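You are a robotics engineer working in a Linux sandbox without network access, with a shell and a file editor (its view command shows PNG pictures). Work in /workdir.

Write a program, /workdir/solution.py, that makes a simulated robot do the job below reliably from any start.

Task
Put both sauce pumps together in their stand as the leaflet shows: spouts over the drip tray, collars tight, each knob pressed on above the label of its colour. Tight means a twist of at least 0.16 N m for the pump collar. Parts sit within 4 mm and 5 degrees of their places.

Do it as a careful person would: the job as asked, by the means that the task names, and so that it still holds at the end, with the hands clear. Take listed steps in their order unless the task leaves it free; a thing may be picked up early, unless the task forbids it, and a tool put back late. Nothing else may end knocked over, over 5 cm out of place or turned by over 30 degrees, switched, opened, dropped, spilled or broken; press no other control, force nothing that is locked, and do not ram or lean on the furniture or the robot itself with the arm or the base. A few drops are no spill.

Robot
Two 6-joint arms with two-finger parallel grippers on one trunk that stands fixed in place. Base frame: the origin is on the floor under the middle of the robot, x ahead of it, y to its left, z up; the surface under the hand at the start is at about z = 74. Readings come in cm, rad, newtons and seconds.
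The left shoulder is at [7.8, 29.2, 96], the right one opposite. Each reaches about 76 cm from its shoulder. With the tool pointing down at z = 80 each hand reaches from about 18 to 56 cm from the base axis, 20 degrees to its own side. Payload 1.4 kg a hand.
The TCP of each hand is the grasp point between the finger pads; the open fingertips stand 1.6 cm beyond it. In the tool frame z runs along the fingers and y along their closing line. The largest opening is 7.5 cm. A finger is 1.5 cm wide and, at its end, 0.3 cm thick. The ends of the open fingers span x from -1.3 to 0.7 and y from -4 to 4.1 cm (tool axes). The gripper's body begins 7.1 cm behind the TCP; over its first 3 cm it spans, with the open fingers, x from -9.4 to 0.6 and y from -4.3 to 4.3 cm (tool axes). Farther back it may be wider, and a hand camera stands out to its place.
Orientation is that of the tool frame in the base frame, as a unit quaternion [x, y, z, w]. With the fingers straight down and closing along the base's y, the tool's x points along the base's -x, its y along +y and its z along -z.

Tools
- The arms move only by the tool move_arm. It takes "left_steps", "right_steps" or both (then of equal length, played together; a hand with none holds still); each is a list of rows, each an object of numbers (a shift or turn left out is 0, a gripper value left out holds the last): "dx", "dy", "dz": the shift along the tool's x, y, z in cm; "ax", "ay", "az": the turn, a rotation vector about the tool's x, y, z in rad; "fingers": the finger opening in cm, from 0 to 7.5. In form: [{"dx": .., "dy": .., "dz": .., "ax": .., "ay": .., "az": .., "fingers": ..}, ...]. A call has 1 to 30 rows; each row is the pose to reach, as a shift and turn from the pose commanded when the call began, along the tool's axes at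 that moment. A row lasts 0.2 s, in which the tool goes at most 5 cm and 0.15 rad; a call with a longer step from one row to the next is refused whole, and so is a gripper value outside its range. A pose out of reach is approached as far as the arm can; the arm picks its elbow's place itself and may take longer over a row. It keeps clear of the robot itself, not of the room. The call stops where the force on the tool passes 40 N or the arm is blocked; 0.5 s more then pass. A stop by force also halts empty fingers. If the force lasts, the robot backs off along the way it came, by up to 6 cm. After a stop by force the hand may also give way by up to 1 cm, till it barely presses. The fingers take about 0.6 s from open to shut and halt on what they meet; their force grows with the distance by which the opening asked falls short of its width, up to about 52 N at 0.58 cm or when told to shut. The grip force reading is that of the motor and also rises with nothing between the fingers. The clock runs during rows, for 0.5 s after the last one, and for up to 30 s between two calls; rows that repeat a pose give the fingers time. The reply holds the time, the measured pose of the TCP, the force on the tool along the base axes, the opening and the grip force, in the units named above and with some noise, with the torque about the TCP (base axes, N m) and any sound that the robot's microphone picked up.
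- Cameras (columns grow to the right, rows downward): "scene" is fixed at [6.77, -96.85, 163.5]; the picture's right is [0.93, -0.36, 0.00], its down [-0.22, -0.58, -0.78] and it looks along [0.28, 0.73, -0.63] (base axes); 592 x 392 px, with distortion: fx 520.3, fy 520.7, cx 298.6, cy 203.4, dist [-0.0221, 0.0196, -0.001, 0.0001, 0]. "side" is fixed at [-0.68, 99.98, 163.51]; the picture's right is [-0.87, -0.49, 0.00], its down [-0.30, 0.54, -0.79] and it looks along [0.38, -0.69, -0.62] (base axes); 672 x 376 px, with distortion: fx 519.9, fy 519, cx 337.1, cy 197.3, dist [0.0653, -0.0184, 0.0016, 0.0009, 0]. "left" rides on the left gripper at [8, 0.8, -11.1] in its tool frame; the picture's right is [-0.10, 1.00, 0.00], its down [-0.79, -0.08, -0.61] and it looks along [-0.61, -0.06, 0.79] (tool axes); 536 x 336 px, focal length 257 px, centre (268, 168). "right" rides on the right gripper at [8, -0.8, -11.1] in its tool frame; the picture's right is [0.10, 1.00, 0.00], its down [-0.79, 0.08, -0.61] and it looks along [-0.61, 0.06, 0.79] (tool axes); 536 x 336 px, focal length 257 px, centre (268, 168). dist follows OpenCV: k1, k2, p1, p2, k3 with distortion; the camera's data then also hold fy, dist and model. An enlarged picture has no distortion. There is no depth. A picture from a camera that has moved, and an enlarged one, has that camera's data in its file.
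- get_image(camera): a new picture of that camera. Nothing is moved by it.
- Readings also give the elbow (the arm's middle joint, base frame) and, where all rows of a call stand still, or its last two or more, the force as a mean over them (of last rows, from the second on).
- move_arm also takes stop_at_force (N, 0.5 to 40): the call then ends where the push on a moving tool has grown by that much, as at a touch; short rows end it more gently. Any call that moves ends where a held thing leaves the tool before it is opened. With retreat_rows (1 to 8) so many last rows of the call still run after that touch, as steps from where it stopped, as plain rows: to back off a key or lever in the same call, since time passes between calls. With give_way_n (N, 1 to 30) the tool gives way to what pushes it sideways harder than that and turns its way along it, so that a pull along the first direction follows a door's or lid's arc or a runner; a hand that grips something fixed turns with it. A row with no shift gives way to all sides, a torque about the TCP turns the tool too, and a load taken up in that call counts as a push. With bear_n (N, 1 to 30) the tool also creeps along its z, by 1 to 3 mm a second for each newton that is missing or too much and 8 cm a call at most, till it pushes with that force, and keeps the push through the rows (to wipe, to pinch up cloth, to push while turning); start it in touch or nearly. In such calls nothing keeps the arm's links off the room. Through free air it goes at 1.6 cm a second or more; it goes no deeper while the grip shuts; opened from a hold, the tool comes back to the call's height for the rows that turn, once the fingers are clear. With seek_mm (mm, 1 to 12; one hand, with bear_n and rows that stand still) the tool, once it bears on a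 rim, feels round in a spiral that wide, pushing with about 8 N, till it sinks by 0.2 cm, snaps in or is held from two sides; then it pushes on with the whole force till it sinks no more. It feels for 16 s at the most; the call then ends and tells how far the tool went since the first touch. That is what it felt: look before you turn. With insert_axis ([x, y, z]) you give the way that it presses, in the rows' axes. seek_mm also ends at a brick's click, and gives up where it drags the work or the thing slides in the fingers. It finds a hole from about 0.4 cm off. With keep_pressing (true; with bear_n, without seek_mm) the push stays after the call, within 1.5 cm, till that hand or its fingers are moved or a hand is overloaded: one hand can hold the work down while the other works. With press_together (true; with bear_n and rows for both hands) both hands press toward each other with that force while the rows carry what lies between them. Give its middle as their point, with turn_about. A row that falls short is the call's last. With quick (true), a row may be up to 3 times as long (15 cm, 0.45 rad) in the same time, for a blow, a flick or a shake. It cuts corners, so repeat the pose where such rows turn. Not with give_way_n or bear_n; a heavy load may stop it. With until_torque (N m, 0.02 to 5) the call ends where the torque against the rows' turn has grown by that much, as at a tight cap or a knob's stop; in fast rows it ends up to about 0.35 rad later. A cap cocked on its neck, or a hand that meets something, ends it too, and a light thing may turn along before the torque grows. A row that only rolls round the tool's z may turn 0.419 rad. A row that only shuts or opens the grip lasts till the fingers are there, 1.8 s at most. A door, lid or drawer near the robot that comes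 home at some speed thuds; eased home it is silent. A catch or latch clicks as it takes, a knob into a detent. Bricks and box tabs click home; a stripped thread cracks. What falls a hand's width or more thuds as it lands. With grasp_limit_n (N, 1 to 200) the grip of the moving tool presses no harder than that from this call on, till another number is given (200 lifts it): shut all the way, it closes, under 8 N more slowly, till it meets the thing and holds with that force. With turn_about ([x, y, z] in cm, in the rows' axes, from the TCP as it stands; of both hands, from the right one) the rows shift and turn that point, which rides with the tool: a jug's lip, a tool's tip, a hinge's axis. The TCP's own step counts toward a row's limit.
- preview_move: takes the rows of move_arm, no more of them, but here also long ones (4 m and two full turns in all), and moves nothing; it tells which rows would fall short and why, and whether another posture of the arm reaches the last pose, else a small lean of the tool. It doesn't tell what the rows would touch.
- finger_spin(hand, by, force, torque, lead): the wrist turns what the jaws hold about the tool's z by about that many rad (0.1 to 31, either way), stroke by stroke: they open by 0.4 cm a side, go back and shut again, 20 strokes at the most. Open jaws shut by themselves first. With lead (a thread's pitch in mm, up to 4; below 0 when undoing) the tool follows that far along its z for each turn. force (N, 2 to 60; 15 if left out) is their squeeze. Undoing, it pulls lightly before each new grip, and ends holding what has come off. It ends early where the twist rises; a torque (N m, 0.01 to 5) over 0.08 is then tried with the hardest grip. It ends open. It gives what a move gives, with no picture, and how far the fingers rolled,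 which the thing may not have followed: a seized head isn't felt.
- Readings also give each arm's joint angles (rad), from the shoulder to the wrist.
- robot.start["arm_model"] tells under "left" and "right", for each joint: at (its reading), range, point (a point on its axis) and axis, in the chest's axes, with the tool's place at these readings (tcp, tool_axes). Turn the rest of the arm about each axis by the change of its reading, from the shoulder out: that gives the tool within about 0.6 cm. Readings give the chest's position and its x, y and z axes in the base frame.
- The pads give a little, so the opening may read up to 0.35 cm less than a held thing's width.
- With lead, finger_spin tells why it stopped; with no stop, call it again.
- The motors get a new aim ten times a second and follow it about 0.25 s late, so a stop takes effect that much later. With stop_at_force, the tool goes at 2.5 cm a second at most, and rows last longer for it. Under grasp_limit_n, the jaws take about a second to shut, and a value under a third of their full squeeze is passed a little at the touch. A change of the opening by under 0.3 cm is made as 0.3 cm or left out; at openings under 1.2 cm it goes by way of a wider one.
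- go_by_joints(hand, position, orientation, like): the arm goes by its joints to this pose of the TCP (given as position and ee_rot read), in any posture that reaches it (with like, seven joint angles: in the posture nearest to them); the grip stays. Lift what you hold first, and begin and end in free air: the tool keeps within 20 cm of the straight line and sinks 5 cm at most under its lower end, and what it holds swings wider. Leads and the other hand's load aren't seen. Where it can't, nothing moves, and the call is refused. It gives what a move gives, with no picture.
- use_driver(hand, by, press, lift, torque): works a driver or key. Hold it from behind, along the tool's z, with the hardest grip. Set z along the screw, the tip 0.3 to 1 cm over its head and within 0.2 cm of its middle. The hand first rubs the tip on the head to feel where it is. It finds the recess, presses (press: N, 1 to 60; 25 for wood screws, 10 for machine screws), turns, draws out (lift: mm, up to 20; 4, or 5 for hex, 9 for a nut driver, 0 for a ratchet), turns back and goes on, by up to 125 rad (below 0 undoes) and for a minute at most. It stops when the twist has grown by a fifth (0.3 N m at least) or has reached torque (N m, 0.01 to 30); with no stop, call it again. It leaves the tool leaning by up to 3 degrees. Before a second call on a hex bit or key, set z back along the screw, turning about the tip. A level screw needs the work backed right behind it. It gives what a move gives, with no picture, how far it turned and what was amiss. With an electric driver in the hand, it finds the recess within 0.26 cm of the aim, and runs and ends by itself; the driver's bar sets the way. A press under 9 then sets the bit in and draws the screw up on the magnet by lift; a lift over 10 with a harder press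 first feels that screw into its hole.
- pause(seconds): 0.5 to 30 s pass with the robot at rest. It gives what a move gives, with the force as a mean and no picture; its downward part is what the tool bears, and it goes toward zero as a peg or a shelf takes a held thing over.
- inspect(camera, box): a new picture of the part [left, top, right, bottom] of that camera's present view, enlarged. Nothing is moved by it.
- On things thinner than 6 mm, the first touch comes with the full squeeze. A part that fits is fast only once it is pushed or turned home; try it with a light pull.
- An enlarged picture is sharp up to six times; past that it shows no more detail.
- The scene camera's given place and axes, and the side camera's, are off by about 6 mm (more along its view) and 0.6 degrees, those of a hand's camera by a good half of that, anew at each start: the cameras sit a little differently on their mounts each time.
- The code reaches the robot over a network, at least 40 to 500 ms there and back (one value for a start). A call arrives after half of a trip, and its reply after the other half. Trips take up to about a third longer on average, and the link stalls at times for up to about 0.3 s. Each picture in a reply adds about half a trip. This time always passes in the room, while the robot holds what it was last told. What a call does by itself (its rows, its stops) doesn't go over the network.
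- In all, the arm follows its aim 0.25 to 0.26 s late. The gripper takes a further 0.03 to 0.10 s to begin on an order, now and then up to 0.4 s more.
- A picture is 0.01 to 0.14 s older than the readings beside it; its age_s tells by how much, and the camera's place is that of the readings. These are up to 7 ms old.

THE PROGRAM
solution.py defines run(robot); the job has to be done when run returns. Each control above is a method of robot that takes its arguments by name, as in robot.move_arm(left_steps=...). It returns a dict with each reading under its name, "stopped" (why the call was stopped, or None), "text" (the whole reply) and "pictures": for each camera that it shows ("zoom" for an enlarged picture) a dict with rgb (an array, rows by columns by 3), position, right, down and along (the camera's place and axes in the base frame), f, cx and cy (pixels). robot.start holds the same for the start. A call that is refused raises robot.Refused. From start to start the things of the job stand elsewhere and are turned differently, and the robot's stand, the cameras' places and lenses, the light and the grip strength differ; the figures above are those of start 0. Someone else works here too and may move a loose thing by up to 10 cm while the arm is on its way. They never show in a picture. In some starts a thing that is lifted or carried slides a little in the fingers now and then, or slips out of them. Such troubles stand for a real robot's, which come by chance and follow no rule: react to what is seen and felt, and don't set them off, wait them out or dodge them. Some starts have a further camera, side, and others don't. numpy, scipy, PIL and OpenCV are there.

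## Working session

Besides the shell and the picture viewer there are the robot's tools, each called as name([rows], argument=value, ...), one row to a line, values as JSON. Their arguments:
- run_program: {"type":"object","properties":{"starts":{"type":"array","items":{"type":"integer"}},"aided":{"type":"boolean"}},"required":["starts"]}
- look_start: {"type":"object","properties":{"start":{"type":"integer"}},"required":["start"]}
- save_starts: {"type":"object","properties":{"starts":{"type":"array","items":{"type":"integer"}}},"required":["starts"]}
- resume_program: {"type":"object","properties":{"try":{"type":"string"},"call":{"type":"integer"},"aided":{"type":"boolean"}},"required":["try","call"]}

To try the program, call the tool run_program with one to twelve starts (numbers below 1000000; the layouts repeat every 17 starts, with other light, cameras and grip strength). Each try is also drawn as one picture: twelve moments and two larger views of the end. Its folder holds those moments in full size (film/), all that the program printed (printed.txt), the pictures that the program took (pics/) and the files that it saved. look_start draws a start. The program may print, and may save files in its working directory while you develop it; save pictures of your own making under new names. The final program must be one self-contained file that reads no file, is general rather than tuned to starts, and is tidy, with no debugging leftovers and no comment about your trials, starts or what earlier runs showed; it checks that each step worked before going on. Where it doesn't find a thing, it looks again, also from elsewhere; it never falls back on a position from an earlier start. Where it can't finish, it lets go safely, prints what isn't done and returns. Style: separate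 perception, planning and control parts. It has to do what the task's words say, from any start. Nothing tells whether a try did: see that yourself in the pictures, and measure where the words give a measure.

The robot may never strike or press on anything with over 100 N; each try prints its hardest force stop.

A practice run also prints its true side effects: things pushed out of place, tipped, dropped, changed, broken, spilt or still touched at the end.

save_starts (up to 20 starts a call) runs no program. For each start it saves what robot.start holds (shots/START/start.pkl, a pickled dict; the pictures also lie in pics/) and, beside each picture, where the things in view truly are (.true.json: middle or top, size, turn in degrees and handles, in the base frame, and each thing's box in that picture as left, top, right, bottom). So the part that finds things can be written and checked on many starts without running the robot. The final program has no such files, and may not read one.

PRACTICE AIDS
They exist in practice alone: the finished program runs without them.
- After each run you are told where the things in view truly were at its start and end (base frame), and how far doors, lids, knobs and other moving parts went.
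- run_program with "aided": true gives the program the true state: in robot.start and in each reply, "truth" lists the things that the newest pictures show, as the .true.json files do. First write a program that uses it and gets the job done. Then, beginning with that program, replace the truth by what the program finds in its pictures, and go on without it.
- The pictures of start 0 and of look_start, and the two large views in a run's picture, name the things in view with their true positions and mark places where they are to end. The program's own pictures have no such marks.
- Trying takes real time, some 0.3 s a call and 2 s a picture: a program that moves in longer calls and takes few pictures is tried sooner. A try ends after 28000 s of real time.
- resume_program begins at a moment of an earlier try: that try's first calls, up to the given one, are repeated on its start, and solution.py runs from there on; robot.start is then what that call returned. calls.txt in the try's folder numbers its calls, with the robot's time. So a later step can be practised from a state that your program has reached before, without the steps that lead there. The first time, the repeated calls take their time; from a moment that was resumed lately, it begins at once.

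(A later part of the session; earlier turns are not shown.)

```bash
cd /workdir; cat src/j_skills.py
```

```text
from i_control import *  # build:drop
TR = []  # build:drop

# ---------------------------------------------------------------- skills: looking round


class Lost(Trouble):
    """A thing is not where it was thought to be."""

    def __init__(self, thing):
        super().__init__(f"the {thing.kind} is not where it was")
        self.thing = thing


def around(frame, radius, low, high):
    return apply(frame, [(x, y, z) for x in (-radius, radius) for y in (-radius, radius) for z in (low, high)])


class Worker:
    """Both arms and all cameras."""

    VIEWS = ((30, 34, 101, 0, 10), (44, 20, 100, -25, 14), (54, 36, 98, 5, 25))
    MORE_VIEWS = ((36, 12, 100, -55, 10), (52, 22, 97, -50, 35), (32, 40, 98, -45, 30), (44, 40, 99, 20, 14), (24, 24, 98, -10, 8))

    def __init__(self, world):
        self.world, self.finder = world, Finder(world)
        self.arms = {hand: Arm(world, hand) for hand in world.hands.values()}
        self.fixed_cameras = [camera for camera in world.cameras.values() if camera.carrier is None]

    def log(self, *what):  # build:drop
        pass  # build:drop

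    def park(self, hand):
        """Draw the hand back, with its camera on the stand."""
        position = hand.kinematics.base * [1, 1, 0] + [19.8, 3 * hand.side, 96]
        toward = next((stand.position for stand in self.world.of_kind("stand")), (55, 0, 0)) - position
        goal = pose(position, tool_rotation(math.atan2(toward[1], toward[0]), 0.87))
        if gap(goal, hand.T)[0] > 4:
            self.arms[hand].travel(goal, fingers=OPEN)

    def park_all(self, but=None):
        for hand in sorted(self.arms, key=lambda hand: hand.T[1, 3] * hand.side):
            if hand is not but:
                self.park(hand)

    def survey_from_afar(self):
        for camera in self.fixed_cameras:
            for middle in (-26, 26):
                self.finder.survey(camera, np.array(lattice((26, 55, 84), middle + np.array([-28, 0, 28]), TABLE + 3)))

    def visit(self, hand, views, until):
        for x, y, z, heading, pitch in views:
            if until():
                break
            try:
                self.arms[hand].travel(pose((x, y * hand.side, z), tool_rotation(math.radians(heading * hand.side), math.radians(pitch))))
            except Trouble:
                continue
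            self.finder.survey(self.world.cameras[hand.name])
        self.park(hand)

    def explore(self):
        """The first look round: it finds the things and the obstacles, and how the arms and cameras truly stand."""
        for hand in self.arms:
            self.world.find_fingers(hand)
        self.park_all()
        self.survey_from_afar()
        for hand in self.arms:
            self.visit(hand, self.VIEWS, until=lambda: False)
            self.finder.survey(self.world.cameras[hand.name])
        self.world.ground.explain(self.world.things)
        self.search(lambda: not self.finder.missing() and self.finder.labels_read())

    def search(self, found):
        """Look from ever more places until found() holds."""
        if found():
            return
        self.park_all()
        self.survey_from_afar()
        for views in (self.VIEWS, self.MORE_VIEWS):
            for hand in self.arms:
                self.visit(hand, views, until=found)
        self.world.ground.explain(self.world.things)

    def review(self, views, things):
        """Fit parts that a touch may have moved within their play."""
        def loosen(scale):
            for thing in things:
                thing.jolt(thing.T, scale * np.array(PLAY.get(thing.kind, np.zeros(6))))
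        return self.world.refit(views, things, loosen)

    def locate(self, views, thing, frame, sigmas):
        """Find a thing that may have moved by about sigmas, along and about the axes of frame."""
        support = self.world.refit(views, [thing], lambda scale: thing.jolt(frame, scale * np.array(sigmas)))
        if support.get(thing, 1) < 0.42:
            raise Lost(thing)


PLAY = {"jar": [0.06, 0.06, 0.004, 0.001, 0.001, 0.008], "lid": [0.04, 0.04, 0.015, 0.002, 0.002, 0.01],
        "barrel": [0.01, 0.01, 0.015, 0.002, 0.002, 0], "plunger": [0.01, 0.01, 0.02, 0.004, 0.004, 0],
        "collar": [0.02, 0.02, 0.05, 0.005, 0.005, 0], "knob": [0.03, 0.03, 0.03, 0.005, 0.005, 0]}


# ---------------------------------------------------------------- skills: carrying and fitting


def heading_of(tool):
    return math.atan2(-tool[0, 1], tool[1, 1])


class Carry:
    """One hand takes a thing, brings it to a socket, fits it there and lets go."""

    SLIP = [0.2, 0.01, 0.2, 0.005, 0.04, 0.005]
    SEATED = {"collar": 0.45, "knob": 0.35, "lid": 0.22}

    def __init__(self, worker, thing, transfer):
        self.worker, self.world, self.thing = worker, worker.world, thing
        self.hand, self.arm, self.grasp = transfer.hand, worker.arms[transfer.hand], transfer.pick
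        self.aim(transfer.socket, transfer.place.heading)

    def aim(self, socket, heading):
        self.socket, self.heading = socket, yaw_of(socket.seat()) + heading

    def run(self):
        """Returns whether the thing ended in its seat."""
        self.worker.park_all(but=self.hand)
        self.take()
        self.bring()
        self.insert()
        if self.thing.kind == "knob" and self.socket.support is not None:
            self.press()
        return self.let_go()

    def rise(self, tool):
        """How far the hand has to go up from this pose for its fingers to be clear of the thing."""
        return max(0.0, self.thing.points()[:, 2].max() - apply(tool, (0, 0, 1.6))[2]) + 2.2

    def take(self):
        thing, hand, arm, hold = self.thing, self.hand, self.arm, self.grasp.hold
        tool = lambda: thing.T @ self.grasp.tool
        planned, rise = thing.T, self.rise(tool()) * UP
        arm.travel(shifted(tool(), rise), fingers=hold.opening)
        views = self.world.views(thing.points())
        self.world.fit(views, [other for other in self.world.things if other is not thing])
        self.worker.locate(views, thing, flat_pose(*thing.position), [0.1, 0.1, 0, 0, 0, 0.015 * bool(thing.shape.period)])
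        if gap(planned, thing.T)[0] > 1.2:
            raise Trouble(f"the {thing.kind} has moved")
        arm.settle(shifted(tool(), rise), within=0.15, rounds=3)
        arm.glide(tool())
        self.world.fit(self.world.views(thing.points(), [self.world.cameras[hand.name]]), [thing])
        arm.settle(tool(), within=0.1, rounds=4)
        arm.set_fingers(0)
        self.worker.log("closed", hand.opening, TR)  # build:drop
        if not self.holds():
            raise Trouble(f"the fingers missed the {thing.kind}")
        self.attach()
        arm.glide(shifted(hand.T, 4 * UP), 1.0, tremor=0)

    def holds(self):
        return -0.4 < self.hand.opening - self.grasp.hold.width < 0.25 and self.hand.opening > 0.1

    def attach(self):
        """The pads have centred and squared the thing."""
        thing, hand, hold = self.thing, self.hand, self.grasp.hold
        thing.hand_to(hand, np.zeros(6))
        pads, into = hand.T @ pose(PAD), thing.value
        thing.jolt(pads, [0.06, 0.3, 0.06, 0.05, 0.012, 0.05])
        rows = thing.motion_in(hand, pads)
        matrix, residual = [rows[1]], [-apply(into, self.grasp.contact[:3, 3])[1]]
        for axis in (2, 0) if hold.headings else (2,):
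            matrix.append(np.cross(into[:3, axis], [0, 1, 0]) @ rows[3:])
            residual.append(-into[1, axis])
        self.world.belief.measure(np.array(matrix), np.array(residual), [0.04, 0.012, 0.015][:len(matrix)])

    def look(self):
        """See from all sides where the socket is, and where the thing sits in the fingers now."""
        if not self.holds():
            raise Lost(self.thing)
        views = self.world.views(self.scene())
        self.worker.review(views, self.socket.supports())
        self.worker.locate(views, self.thing, self.hand.T @ pose(PAD), self.SLIP)
        self.worker.log("in hand", (self.thing.value @ self.grasp.tool)[:3, 3], np.degrees(rotvec(self.thing.value @ self.grasp.tool)))  # build:drop

    def tool(self, height, offset=np.eye(4)):
        """The hand's pose that has the thing this high over its seat."""
        goal, out = self.socket.seat() @ offset @ pose(height * UP), inverse(self.thing.value)
        if self.thing.shape.period == 0:
            goal = goal @ flat_pose(0, 0, 0, self.heading - heading_of(goal @ out))
        return goal @ out

    def off_seat(self):
        return inverse(self.socket.seat()) @ self.thing.T

    def height(self):
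        return self.off_seat()[2, 3]

    def scene(self):
        """The points worth a close look: the thing and the socket's mouth."""
        socket, shape = self.socket, self.thing.shape
        mouth = socket.tip + socket.depth
        return np.vstack([self.thing.points(), around(socket.seat(), 0.6 * shape.radius if shape.period else 3, mouth - 3, mouth)])

    def line_up(self, height, offset=np.eye(4)):
        """Look from all sides, then steer the thing's tip to this height over the seat."""
        self.look()
        self.arm.settle(self.tool(height, offset), apply(self.thing.value, self.socket.tip * UP), 0.07)
        self.worker.log("lined up", TR, self.off_seat()[:3, 3], 10 * self.thing.doubt(self.socket.support, self.thing.T)[:3])  # build:drop

    def bring(self):
        socket, arm = self.socket, self.arm
        mouth = socket.tip + socket.depth
        arm.travel(self.tool(mouth + 2.5), self.thing)
        self.look()
        arm.glide(self.tool(mouth + 0.8))
        arm.learn(self.tool(mouth + 0.8))
        if socket.support is not None:
            self.line_up(mouth + 0.5)
        if socket.tip:
            arm.settle(self.tool(socket.depth + 0.5), apply(self.thing.value, socket.tip * UP), 0.07)

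    def sink(self, offset):
        """Let the thing down step by step; returns whether it got to its seat."""
        arm, depth = self.arm, self.socket.depth
        while self.height() > 0.15:
            before = self.height()
            step = 0.8 if before > depth - 0.4 else min(2.0, before + 0.2)
            arm.glide(self.tool(before - step, offset), 0.4)
            self.worker.log("down", self.off_seat()[:3, 3], step)  # build:drop
            if before - self.height() < 0.6 * step and self.height() > 0.15:
                before = self.height()
                arm.bear(self.tool(before - 0.15, offset), 3, self.thing.position)
                self.worker.log("bear", self.off_seat()[:3, 3])  # build:drop
                if before - self.height() < 0.25:
                    return self.height() < self.SEATED.get(self.thing.kind, 0.3)
        arm.bear(self.tool(self.height() - 0.1, offset), 3, self.thing.position)
        return True

    def insert(self):
        offset = np.eye(4)
        for miss in range(7):
            if self.sink(offset) or self.socket.support is None:
                return
            height = self.height() + 0.6
            self.arm.glide(self.tool(height))
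            size, angle = 0.06 * min(miss, 3), 2.4 * miss
            offset = flat_pose(size * math.cos(angle), size * math.sin(angle), 0, 0.07 * size * (-1) ** miss)
            self.line_up(height, offset)
        raise Trouble(f"the {self.thing.kind} does not go in")

    def press(self):
        """Push straight down, ever harder, until the thing snaps home."""
        for newtons in (17, 22, 28):
            if self.arm.push(self.thing.position, newtons):
                return
            self.line_up(self.height())
        raise Trouble(f"the {self.thing.kind} does not snap on")

    def let_go(self):
        thing, arm, socket = self.thing, self.arm, self.socket
        arm.glide(self.hand.T)
        thing.hand_to(socket.support, np.zeros(6))
        arm.set_fingers(self.grasp.hold.opening)
        arm.glide(shifted(self.hand.T, self.rise(self.hand.T) * UP), 0.8)
        sway = np.array([0.12, 0.12, 0.25, 0.03, 0.03, 0.015 * bool(thing.shape.period)])
        if socket.support is None:
            thing.jolt(thing.T, 3 * sway)
            self.rest()
            sway[2:5] = 0
        views = self.world.views(self.scene())
        self.worker.review(views, socket.supports())
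        self.worker.locate(views, thing, thing.T, sway)
        off = self.off_seat()
        self.worker.log("released", off[:3, 3], np.degrees(rotvec(off)))  # build:drop
        if abs(off[2, 3]) > self.SEATED.get(thing.kind, 0.3) or tilt_of(off) > (0.045 if thing.shape.period else 0.1):
            return False
        self.rest()
        return np.hypot(*off[:2, 3]) < 0.6

    def put_aside(self):
        """Set the held thing down wherever this grip allows."""
        relief, best = Relief(self.world), (math.inf, None, None)
        for spot in table_spots(self.thing, relief):
            for heading in np.radians([0] if self.thing.shape.period else range(-60, 61, 20)):
                self.aim(spot.socket, heading)
                cost = grasp_cost(self.hand, relief, self.tool(0), self.grasp.hold, 6)
                best = min(best, (cost, spot.socket, heading), key=lambda option: option[0])
        if best[1] is None:
            raise Trouble(f"there is no place to set the {self.thing.kind} down")
        self.aim(*best[1:])
        self.bring()
        self.insert()
        self.let_go()

    def rest(self):
        """The thing stands level in its seat."""
        off, frame = self.off_seat(), pose(self.thing.position, self.socket.seat()[:3, :3])
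        rows = self.thing.motion_in(self.socket.support, frame)[2:5]
        sigmas = [0.02, 0.003, 0.003] if self.socket.support is None else [0.3 * self.SEATED.get(self.thing.kind, 0.2), 0.015, 0.015]
        self.world.belief.measure(rows, np.array([-off[2, 3], off[1, 2], -off[0, 2]]), sigmas)


# ---------------------------------------------------------------- skills: screwing


class Screwing:
    """Turns a collar down, stroke by stroke, with a grip so light that the fingers slip once it is tight."""

    LEAD, HOME, TIGHT, GRIP = 0.31, 1.7, 0.19, 10.0

    def __init__(self, worker, collar, lid, axis):
        self.worker, self.world, self.collar, self.lid, self.axis = worker, worker.world, collar, lid, axis
        self.hold = HOLDS["collar"][0]
        sweep = best_sweep(self.world, collar)
        if sweep is None:
            raise Trouble("no hand can turn the collar")
        self.hand, self.pitch, self.first, self.last = sweep
        self.arm = worker.arms[self.hand]
        self.stack = [collar, lid, lid.carrier, lid.carrier.carrier]
        self.worker.log("sweep", self.hand.name, np.degrees(sweep[1:]))  # build:drop

    def tool(self, heading, position=None):
        return flat_pose(*(self.collar.position if position is None else position)) @ Grasp(self.hold, heading, self.pitch).tool

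    def on_axis(self, turned=0.0):
        """Where the collar belongs in the stand, at the height it has after turning by so much."""
        return np.append(self.axis()[:2], self.collar.position[2] + self.LEAD * turned / (2 * math.pi))

    def height(self):
        return apply(inverse(self.lid.T), self.collar.position)[2]

    def look(self, everyone=True):
        cameras = None if everyone else [self.world.cameras[self.hand.name]]
        self.worker.review(self.world.views(around(self.collar.T, 6, -2, 4), cameras), self.stack)

    def approach(self, heading):
        self.worker.park_all(but=self.hand)
        self.arm.travel(shifted(self.tool(heading), 5 * UP), fingers=self.hold.opening)
        self.look()
        self.arm.settle(shifted(self.tool(heading), 5 * UP), within=0.2, rounds=2)
        self.arm.glide(self.tool(heading))

    def leave(self):
        self.arm.glide(shifted(self.hand.T, 7 * UP), 0.8)
        self.look()

    def grip(self, heading, newtons):
        now = heading_of(self.hand.T)
        self.arm.follow([self.tool(h) for h in np.linspace(now, heading, 2 + int(abs(heading - now) / 0.1))[1:]])
        self.arm.settle(self.tool(heading), within=0.15, rounds=3)
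        self.arm.set_fingers(0, newtons)
        if abs(self.hand.opening - self.hold.width) > 0.4:
            raise Trouble("the fingers missed the collar")

    def release(self):
        self.arm.glide(self.hand.T)
        self.arm.set_fingers(self.hold.opening)

    def stroke(self, start, end, grip, push):
        """Returns the twist (N m) that the arm's springs held at the end."""
        self.grip(start, grip)
        headings = np.linspace(start, end, 2 + int(abs(end - start) / 0.08))
        drift = (self.collar.position - self.on_axis()) * np.linspace(1, -3, len(headings)).clip(0)[:, None]
        self.arm.sweep([self.tool(h, self.on_axis(h - start) + d) for h, d in zip(headings, drift)], push, self.collar.position)
        twist = self.arm.wrench(self.collar.position)[5] * np.sign(end - start)
        self.release()
        sinking = self.LEAD * (end - start) / (2 * math.pi)
        self.collar.nudge(np.array([0, 0, max(sinking, min(0, self.HOME - self.height())), 0, 0, 0]))
        self.look(everyone=False)
        self.worker.log("stroke", TR, "grip %.0f twist %.2f height %.2f" % (grip, twist, self.height()), self.collar.position - self.on_axis())  # build:drop
        return twist

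    def tighten(self):
        self.collar.hand_to(self.lid, np.zeros(6))
        self.approach(self.first)
        grip, turned, slips, free = self.GRIP, 0.0, 0, [0.1]
        while slips < 2:
            if turned > 60:
                raise Trouble("the collar does not get tight")
            home = self.height() < self.HOME + 0.04
            last = max(self.last, self.first - 0.8) if home else self.last
            twist = self.stroke(self.first, last, grip, 4 if self.height() > 2.1 else 2)
            turned += self.first - last
            slips = slips + 1 if twist > np.median(free) + self.TIGHT else 0
            if not home and not slips:
                free.append(twist)
            if slips == 2 or turned % 6 < self.first - last:
                self.look()
            if slips == 2 and self.height() > self.HOME + 0.2:
                slips = 0
                turned += self.back_off()
            elif home and not slips and turned > 15:
                grip = min(1.15 * grip, 1.6 * self.GRIP)
        self.straighten()

    def back_off(self):
        """Undo a collar that has jammed on its way; returns by how much."""
        strokes = 1 + int(5 / (self.first - self.last))
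        for _ in range(strokes):
            self.stroke(self.last, self.first, 2 * self.GRIP, 1)
        return strokes * (self.first - self.last)

    def astray(self):
        """How far the pump is from the middle of its bay, and by how much it is turned."""
        return np.linalg.norm(self.collar.position - self.on_axis()), wrap(yaw_of(self.lid.T) - yaw_of(self.stack[-1].T))

    def straighten(self):
        """Bring the jar back to the middle of its play, by the collar."""
        middle = (self.first + self.last) / 2
        for _ in range(4):
            self.look()
            shift, turn = self.astray()
            self.worker.log("astray", round(shift, 2), round(math.degrees(turn), 1))  # build:drop
            if shift < 0.13 and abs(turn) < 0.025:
                break
            self.grip(middle, self.GRIP)
            moved = flat_pose(*self.on_axis(), -turn) @ inverse(flat_pose(*self.collar.position))
            self.arm.bear(moved @ self.hand.T, 1, self.collar.position)
            self.release()
            self.lid.value = inverse(self.lid.carrier.T) @ moved @ self.lid.T
            self.lid.jolt(self.collar.T, [0.1, 0.1, 0, 0, 0, 0.025])
        self.leave()
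```

```bash
cd /workdir; cat src/h_planning.py
```

```text
from g_search import *  # build:drop

# ---------------------------------------------------------------- planning: room for the hand


class Relief:
    """The height of all that stands on the table, grown by several margins."""

    CELL, CORNER, CELLS = Ground.CELL / 2, Ground.CORNER, Ground.CELLS * 2
    MARGINS = (0.1, 0.3, 0.6, 1.0, 1.8)

    def __init__(self, world, without=(), extra=()):
        bodies = [t for t in world.things if t not in without and not in_hand(t)] + list(extra)
        height, self.table = (layer.repeat(2, 0).repeat(2, 1) for layer in (world.ground.heights, world.ground.bare))
        for body in bodies:
            points = apply(body.T, body.shape.surface(0.2 if body.shape.radius < 18 else 0.4))
            np.maximum.at(height, self.cells(points), points[:, 2])
        self.layers, self.costs = [], {}
        for margin in self.MARGINS:
            size = 2 * int(margin / self.CELL) + 1
            self.layers.append(cv2.dilate(height, cv2.getStructuringElement(cv2.MORPH_ELLIPSE, (size, size))))
        self.room = None

    def cells(self, points):
        return tuple(np.clip(((points[:, :2] - self.CORNER) / self.CELL).astype(int), 0, self.CELLS - 1).T)

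    def table_room(self):
        """For each cell, how far the bare table reaches round it."""
        if self.room is None:
            bare = (self.layers[1] < TABLE) & self.table
            self.room = self.CELL * cv2.distanceTransform(bare.astype(np.uint8), cv2.DIST_L2, 5)
        return self.room

    def headroom(self, points, level):
        """For each point, how high it is over whatever stands within that level's margin."""
        return points[:, 2] - self.layers[level][self.cells(points)]

    def clearance(self, points, may_skim):
        """The widest margin that the points keep; those marked may pass close over things."""
        cells, kept = self.cells(points), 0.0
        for margin, layer in zip(self.MARGINS, self.layers):
            if np.any(points[:, 2] - np.where(may_skim, 0.05, margin) < np.maximum(layer[cells], TABLE)):
                break
            kept = margin
        return kept


def in_hand(thing):
    while isinstance(thing, Thing):
        thing = thing.carrier
    return thing is not None


@functools.lru_cache(maxsize=64)
def hand_cloud(opening, side):
    """Points on the hand, densest at the fingertips."""
    shape = hand_shape(opening, side)
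    fine, coarse = shape.surface(0.3), shape.surface(0.9)
    return np.vstack([fine[fine[:, 2] > -1.5], coarse[coarse[:, 2] <= -1.5]])


def arm_spheres(hand, q):
    """Centres of spheres, 5 cm in radius, that cover the forearm, the wrist and the hand."""
    p, _, T = hand.kinematics.joints_in_space(q)
    s = np.linspace(0, 1, 6)[:, None]
    return np.vstack([p[2] + s * (p[3] - p[2]), p[4], apply(T, [(-4.4, 0, -17), (-4.4, 0, -10), (-3, 0, -4), (6, 0, -11)])])


BALL = 5 * unit([(x, y, -z) for x in (-1, 0, 1) for y in (-1, 0, 1) for z in (0.1, 1)])


def arm_cloud(hand, q):
    return (arm_spheres(hand, q)[:8, None] + BALL).reshape(-1, 3)


def ease(hand, T):
    """How comfortably the arm takes this pose: the least room, in rad, that a joint has left."""
    kinematics = hand.kinematics
    q = kinematics.inverse(T)
    if q is None:
        return -1.0
    return min(kinematics.margin(q), 0.5 * (q[2] - kinematics.stretched) - 0.1)


# ---------------------------------------------------------------- planning: grasps


class Hold:
    """A way to hold a kind of thing.

    The pads close on the vertical line through at, and the fingertips reach down to the height tips.
    headings are the directions, in the thing's frame, in which the hand may lean; None means any.
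    """

    def __init__(self, at, tips, width, opening, headings=None):
        self.at, self.tips, self.width, self.opening, self.headings = at, tips, width, opening, headings


PAD = np.array([-0.45, 0.0, 0.35])
HOLDS = {
    "tray": [Hold((x, 0), 0.6, 0.38, 2.0, (heading,)) for heading, x in ((0, -0.4), (math.pi, 0.4))],
    "jar": [Hold((0, y), 5.7, 0.3, 2.2, (0, math.pi)) for y in (-4.33, 4.33)],
    "lid": [Hold((NECK_X, 0), 1.35, 3.5, 5.2)],
    "barrel": [Hold((0, 0), 8.85, 3.38, 5.2)],
    "plunger": [Hold((0, 0), 11.0, 1.02, 3.0)],
    "collar": [Hold((0, 0), 0.55, 4.6, 6.2)],
    "knob": [Hold((0, 0), 1.2, 3.8, 5.6)],
}


class Grasp:
    """A hold with the hand's heading and pitch; tool is the hand's pose in the thing's frame."""

    def __init__(self, hold, heading, pitch):
        self.hold, self.heading, self.pitch = hold, heading, pitch
        R = tool_rotation(heading, pitch)
        position = np.append(hold.at, 0) - R @ PAD
        position[2] = hold.tips + 1.6 * math.cos(pitch) + 0.45 * math.sin(pitch)
        self.tool = pose(position, R)
        self.contact = self.tool @ pose(PAD)


@functools.lru_cache(maxsize=None)
def grasps_for(kind, pitch):
    """All grasps at this pitch in which the hand itself keeps off the thing."""
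    shape, found = SHAPES[kind], []
    for hold in HOLDS[kind]:
        for heading in hold.headings or np.radians(np.arange(0, 360, 10)):
            grasp = Grasp(hold, heading, pitch)
            if shape.period == 0 and found or all(
                    shape.distance(apply(grasp.tool, cloud[(cloud[:, 2] < depth)])).min() > room
                    for cloud, depth, room in ((hand_cloud(hold.opening, 1), 2, 0.15), (hand_cloud(hold.width, -1), -3.5, 0.05),
                                               (hand_cloud(hold.opening, -1), -6, 0.5))):
                found.append(grasp)
    return found


def grasp_cost(hand, relief, T, hold, rise):
    """What speaks against the hand being at T with this hold and going straight up from there; inf if it can't."""
    room = min(ease(hand, T), ease(hand, shifted(T, rise * UP)))
    if room < 0.04:
        return math.inf
    cloud = hand_cloud(hold.opening, hand.side)
    clearance = relief.clearance(apply(T, cloud), cloud[:, 2] > -0.5)
    if clearance == 0:
        return math.inf
    q = hand.kinematics.inverse(T)
    if relief.headroom(arm_cloud(hand, q), -1).min() < 0:
        return math.inf
    return 0.6 / clearance + 0.35 / min(room, 0.45) + 0.4 * abs(q[4] - math.pi / 2)


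PITCHES = [math.radians(p) for p in range(10, 72, 4)]


class Station:
    """A pose of a thing, with the cost of each grasp on it there."""

    def __init__(self, kind, T, relief, rise=6.0, socket=None):
        self.kind, self.T, self.relief, self.rise, self.socket, self.costs = kind, T, relief, rise, socket, {}

    def options(self, hand, pitch):
        if (hand, pitch) not in self.costs:
            self.costs[hand, pitch] = np.array([self.cost(hand, grasp) for grasp in grasps_for(self.kind, pitch)])
        return self.costs[hand, pitch]

    def cost(self, hand, grasp):
        T, known = self.T @ grasp.tool, self.relief.costs
        key = hand, grasp.hold, self.rise, np.rint(T * 97).astype(int).tobytes()
        if key not in known:
            known[key] = grasp_cost(hand, self.relief, T, grasp.hold, self.rise)
        return known[key]


# ---------------------------------------------------------------- planning: where things go, and by which route


class Socket:
    """A place for a thing: its point at the height tip meets the point mouth of the support, then sinks by depth."""

    def __init__(self, kind, support, mouth, depth=0.0, tip=0.0, yaw=0.0):
        self.kind, self.support, self.mouth, self.depth, self.tip, self.yaw = kind, support, mouth, depth, tip, yaw

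    def seat(self):
        frame = np.eye(4) if self.support is None else self.support.T
        return flat_pose(*(apply(frame, self.mouth) - (self.tip + self.depth) * UP), yaw_of(frame) + self.yaw)

    def station(self, relief):
        return Station(self.kind, self.seat(), relief, max(6.0, self.tip + self.depth + 3), self)

    def supports(self):
        chain, thing = [], self.support
        while thing is not None:
            chain.append(thing)
            thing = thing.carrier
        return chain


SUPPORTS = {"tray": "stand", "jar": "stand", "lid": "jar", "barrel": "lid", "plunger": "barrel", "collar": "plunger",
            "knob": "plunger"}


def sockets_for(kind, side, support):
    """The places, all equally good, that the leaflet gives a thing on this support."""
    if kind == "tray":
        return [Socket(kind, support, (LEDGE_X, 0, 1.16), 1.16 - STAND_FLOOR, yaw=yaw) for yaw in (0, math.pi)]
    if kind == "jar":
        return [Socket(kind, support, (0, side * BAY_Y, 5.58), 5.58 - STAND_FLOOR, yaw=yaw) for yaw in (0, math.pi)]
    if kind == "lid":
        return [Socket(kind, support, (0, 0, 7.98), 0.71, yaw=math.pi * (support.value[0, 0] < 0))]
    mouth, depth, tip = {"barrel": ((NECK_X, 0, NECK_TOP), 8.78, 0), "plunger": ((0, 0, 10.13), 9.53, 0),
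                         "collar": ((0, 0, 13.4), 3.3, 2.33), "knob": ((0, 0, 13.4), 1.1, 0)}[kind]
    return [Socket(kind, support, mouth, depth, tip)]


def table_spots(thing, relief, most=8):
    """Roomy places on the table where the thing can be set down, at several turns."""
    grid = np.array([(x, y, TABLE) for x in np.arange(33, 66, 1.5) for y in np.arange(-42, 43, 1.5)])
    room = relief.table_room()[relief.cells(grid)]
    at, period = HOLDS[thing.kind][0].at if thing.kind == "lid" else (0, 0), thing.shape.period
    yaws = np.arange(0, period - 0.01, math.radians(20 if period > 4 else 15)) if period else [0.0]
    cloud, spots = thing.shape.surface(1.0), []
    merit = np.minimum(room, thing.shape.radius + 6) - 0.08 * np.abs(grid[:, 0] - 47) - 99 * (room < 3.5)
    for _ in range(most):
        k = merit.argmax()
        if merit[k] < 0:
            break
        for T in (flat_pose(*grid[k], yaw) @ pose((-at[0], -at[1], 0)) for yaw in yaws):
            if relief.table_room()[relief.cells(apply(T, cloud))].min() > 1.2:
                spots.append(Socket(thing.kind, None, T[:3, 3], yaw=yaw_of(T)).station(relief))
        merit[np.linalg.norm(grid - grid[k], axis=1) < 9] = -99
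    return spots


class Transfer:
    """One hand takes a thing with the grasp pick and sets it into the socket with the grasp place."""

    def __init__(self, cost, hand=None, pick=None, place=None, socket=None):
        self.cost, self.hand, self.pick, self.place, self.socket = cost, hand, pick, place, socket


def best_transfer(hands, source, targets):
    best = Transfer(math.inf)
    for hand in hands:
        for pitch in PITCHES:
            grasps, picks = grasps_for(source.kind, pitch), source.options(hand, pitch)
            if not np.isfinite(picks).any():
                continue
            for target in targets:
                places = target.options(hand, pitch)
                if SHAPES[source.kind].period == 0:
                    i, j = picks.argmin(), places.argmin()
                else:
                    i = j = (picks + places).argmin()
                cost = picks[i] + places[j] + 4 * (pitch - 0.65) ** 2
                if cost < best.cost:
                    best = Transfer(cost, hand, grasps[i], grasps[j], target.socket)
    return best


def best_route(world, thing, sockets, without=()):
    """The cheapest chain of transfers that brings the thing to one of the sockets; empty if there is none."""
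    hands, relief = list(world.hands.values()), Relief(world, [thing, *without])
    source, targets = Station(thing.kind, thing.T, relief), [socket.station(relief) for socket in sockets]
    route = [best_transfer(hands, source, targets)]
    cost = route[0].cost
    if cost > 5.5:
        spots = table_spots(thing, relief)
        firsts = [best_transfer(hands, source, [spot]) for spot in spots]
        for spot, first in sorted(zip(spots, firsts), key=lambda pair: pair[1].cost):
            if first.cost + 2.5 < cost:
                last = best_transfer(hands, spot, targets)
                if first.cost + last.cost + 0.5 < cost:
                    route, cost = [first, last], first.cost + last.cost + 0.5
    return route if math.isfinite(cost) else []


def way_aside(world, thing):
    """The cheapest transfer to some free place on the table, or None."""
    relief = Relief(world)
    transfer = best_transfer(world.hands.values(), Station(thing.kind, thing.T, Relief(world, [thing])), table_spots(thing, relief))
    return transfer if math.isfinite(transfer.cost) else None


def stands_under(thing, socket):
    """Whether the thing is in the way of one that is let down into the socket."""
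    points, seated = thing.points(), apply(socket.seat(), SHAPES[socket.kind].surface(1.0))
    apart = points[:, None] - seated
    return bool(np.any((np.hypot(apart[..., 0], apart[..., 1]) < 1.3) & (apart[..., 2] > -0.5)))


def best_sweep(world, collar):
    """The hand, its pitch and the headings between which it can best turn the collar."""
    station, best = Station("collar", flat_pose(*collar.position), Relief(world, [collar]), 3), (-math.inf, None)
    for hand in world.hands.values():
        for pitch in PITCHES:
            costs = sorted((wrap(g.heading), c) for g, c in zip(grasps_for("collar", pitch), station.options(hand, pitch)))
            first = None
            for heading, cost in costs:
                first = None if cost > 5 else heading if first is None else first
                if first is not None and heading > first + 0.3:
                    low = max(first, heading - 1.6)
                    merit = heading - low - 0.5 * pitch - 0.1 * abs(heading + low)
                    best = max(best, (merit, (hand, pitch, heading, low)), key=lambda pair: pair[0])
    return best[1]


# ---------------------------------------------------------------- planning: paths


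def joint_line(a, b, step=0.05):
    return [a + s * (b - a) for s in np.linspace(0, 1, 2 + int(np.abs(b - a).max() / step))[1:]]


def straight_path(hand, start, end, step=1.0):
    """Joint readings that take the hand along a straight line, or None."""
    distance, angle = gap(start, end)
    path = [hand.joints_for(blend(start, end, s)) for s in np.linspace(0, 1, 2 + int(max(distance, 25 * angle) / step))[1:]]
    return None if any(hand.kinematics.margin(q) < 0.005 for q in path) else path


def plan_path(world, hand, goal, held=None):
    """Up, across and down to the goal, clear of everything; None if there is no such way."""
    relief = Relief(world)
    cloud = hand_shape(round(hand.opening), hand.side).surface(1.6)
    if held is not None:
        cloud = np.vstack([cloud, apply(held.value, held.shape.surface(1.2))])
    others = np.vstack([arm_spheres(other, other.q) for other in world.hands.values() if other is not hand])
    apart = lambda q: np.linalg.norm(arm_spheres(hand, q)[:, None] - others, axis=2).min()
    least = min(11.5, apart(hand.q) - 1)

    def free(q, level):
        points = np.vstack([apply(hand.pose_at(q), cloud), arm_cloud(hand, q)])
        return points[:, 2].min() > TABLE + 2 and relief.headroom(points, level).min() > 1.5 and apart(q) > least

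    def ladder(T, level):
        rungs = [[hand.joints_for(T)]]
        for height in range(2, 32, 2):
            q = hand.joints_for(shifted(T, height * UP))
            if hand.kinematics.margin(q) < 0.02:
                break
            rungs.append(rungs[-1] + [q])
        return [rung for rung in rungs if rung[-1] is not None and free(rung[-1], level)]

    if hand.kinematics.margin(hand.joints_for(goal)) < 0.005:
        return None
    for level in (4, 3, 2):
        ups, downs = ladder(hand.T, level), ladder(goal, level)
        pairs = [(ups[min(k, len(ups) - 1)], downs[min(k, len(downs) - 1)]) for k in (0, 1, 2, 4, 6, 9, 15)] if ups and downs else []
        for arch in (0, 0.25, 0.5, 0.8):
            for up, down in pairs:
                across = joint_line(up[-1], down[-1], 0.03)
                bow = arch * np.abs(np.sin(np.linspace(0, math.pi, len(across) + 1)[1:])) ** 0.7
                across = [q + b * np.array([0, -0.8, 0, 0.3, 0, 0]) for q, b in zip(across, bow)]
                if all(hand.kinematics.margin(q) > 0.004 and free(q, level) for q in across):
                    return up[1:] + across + down[-2::-1]
    return None
```

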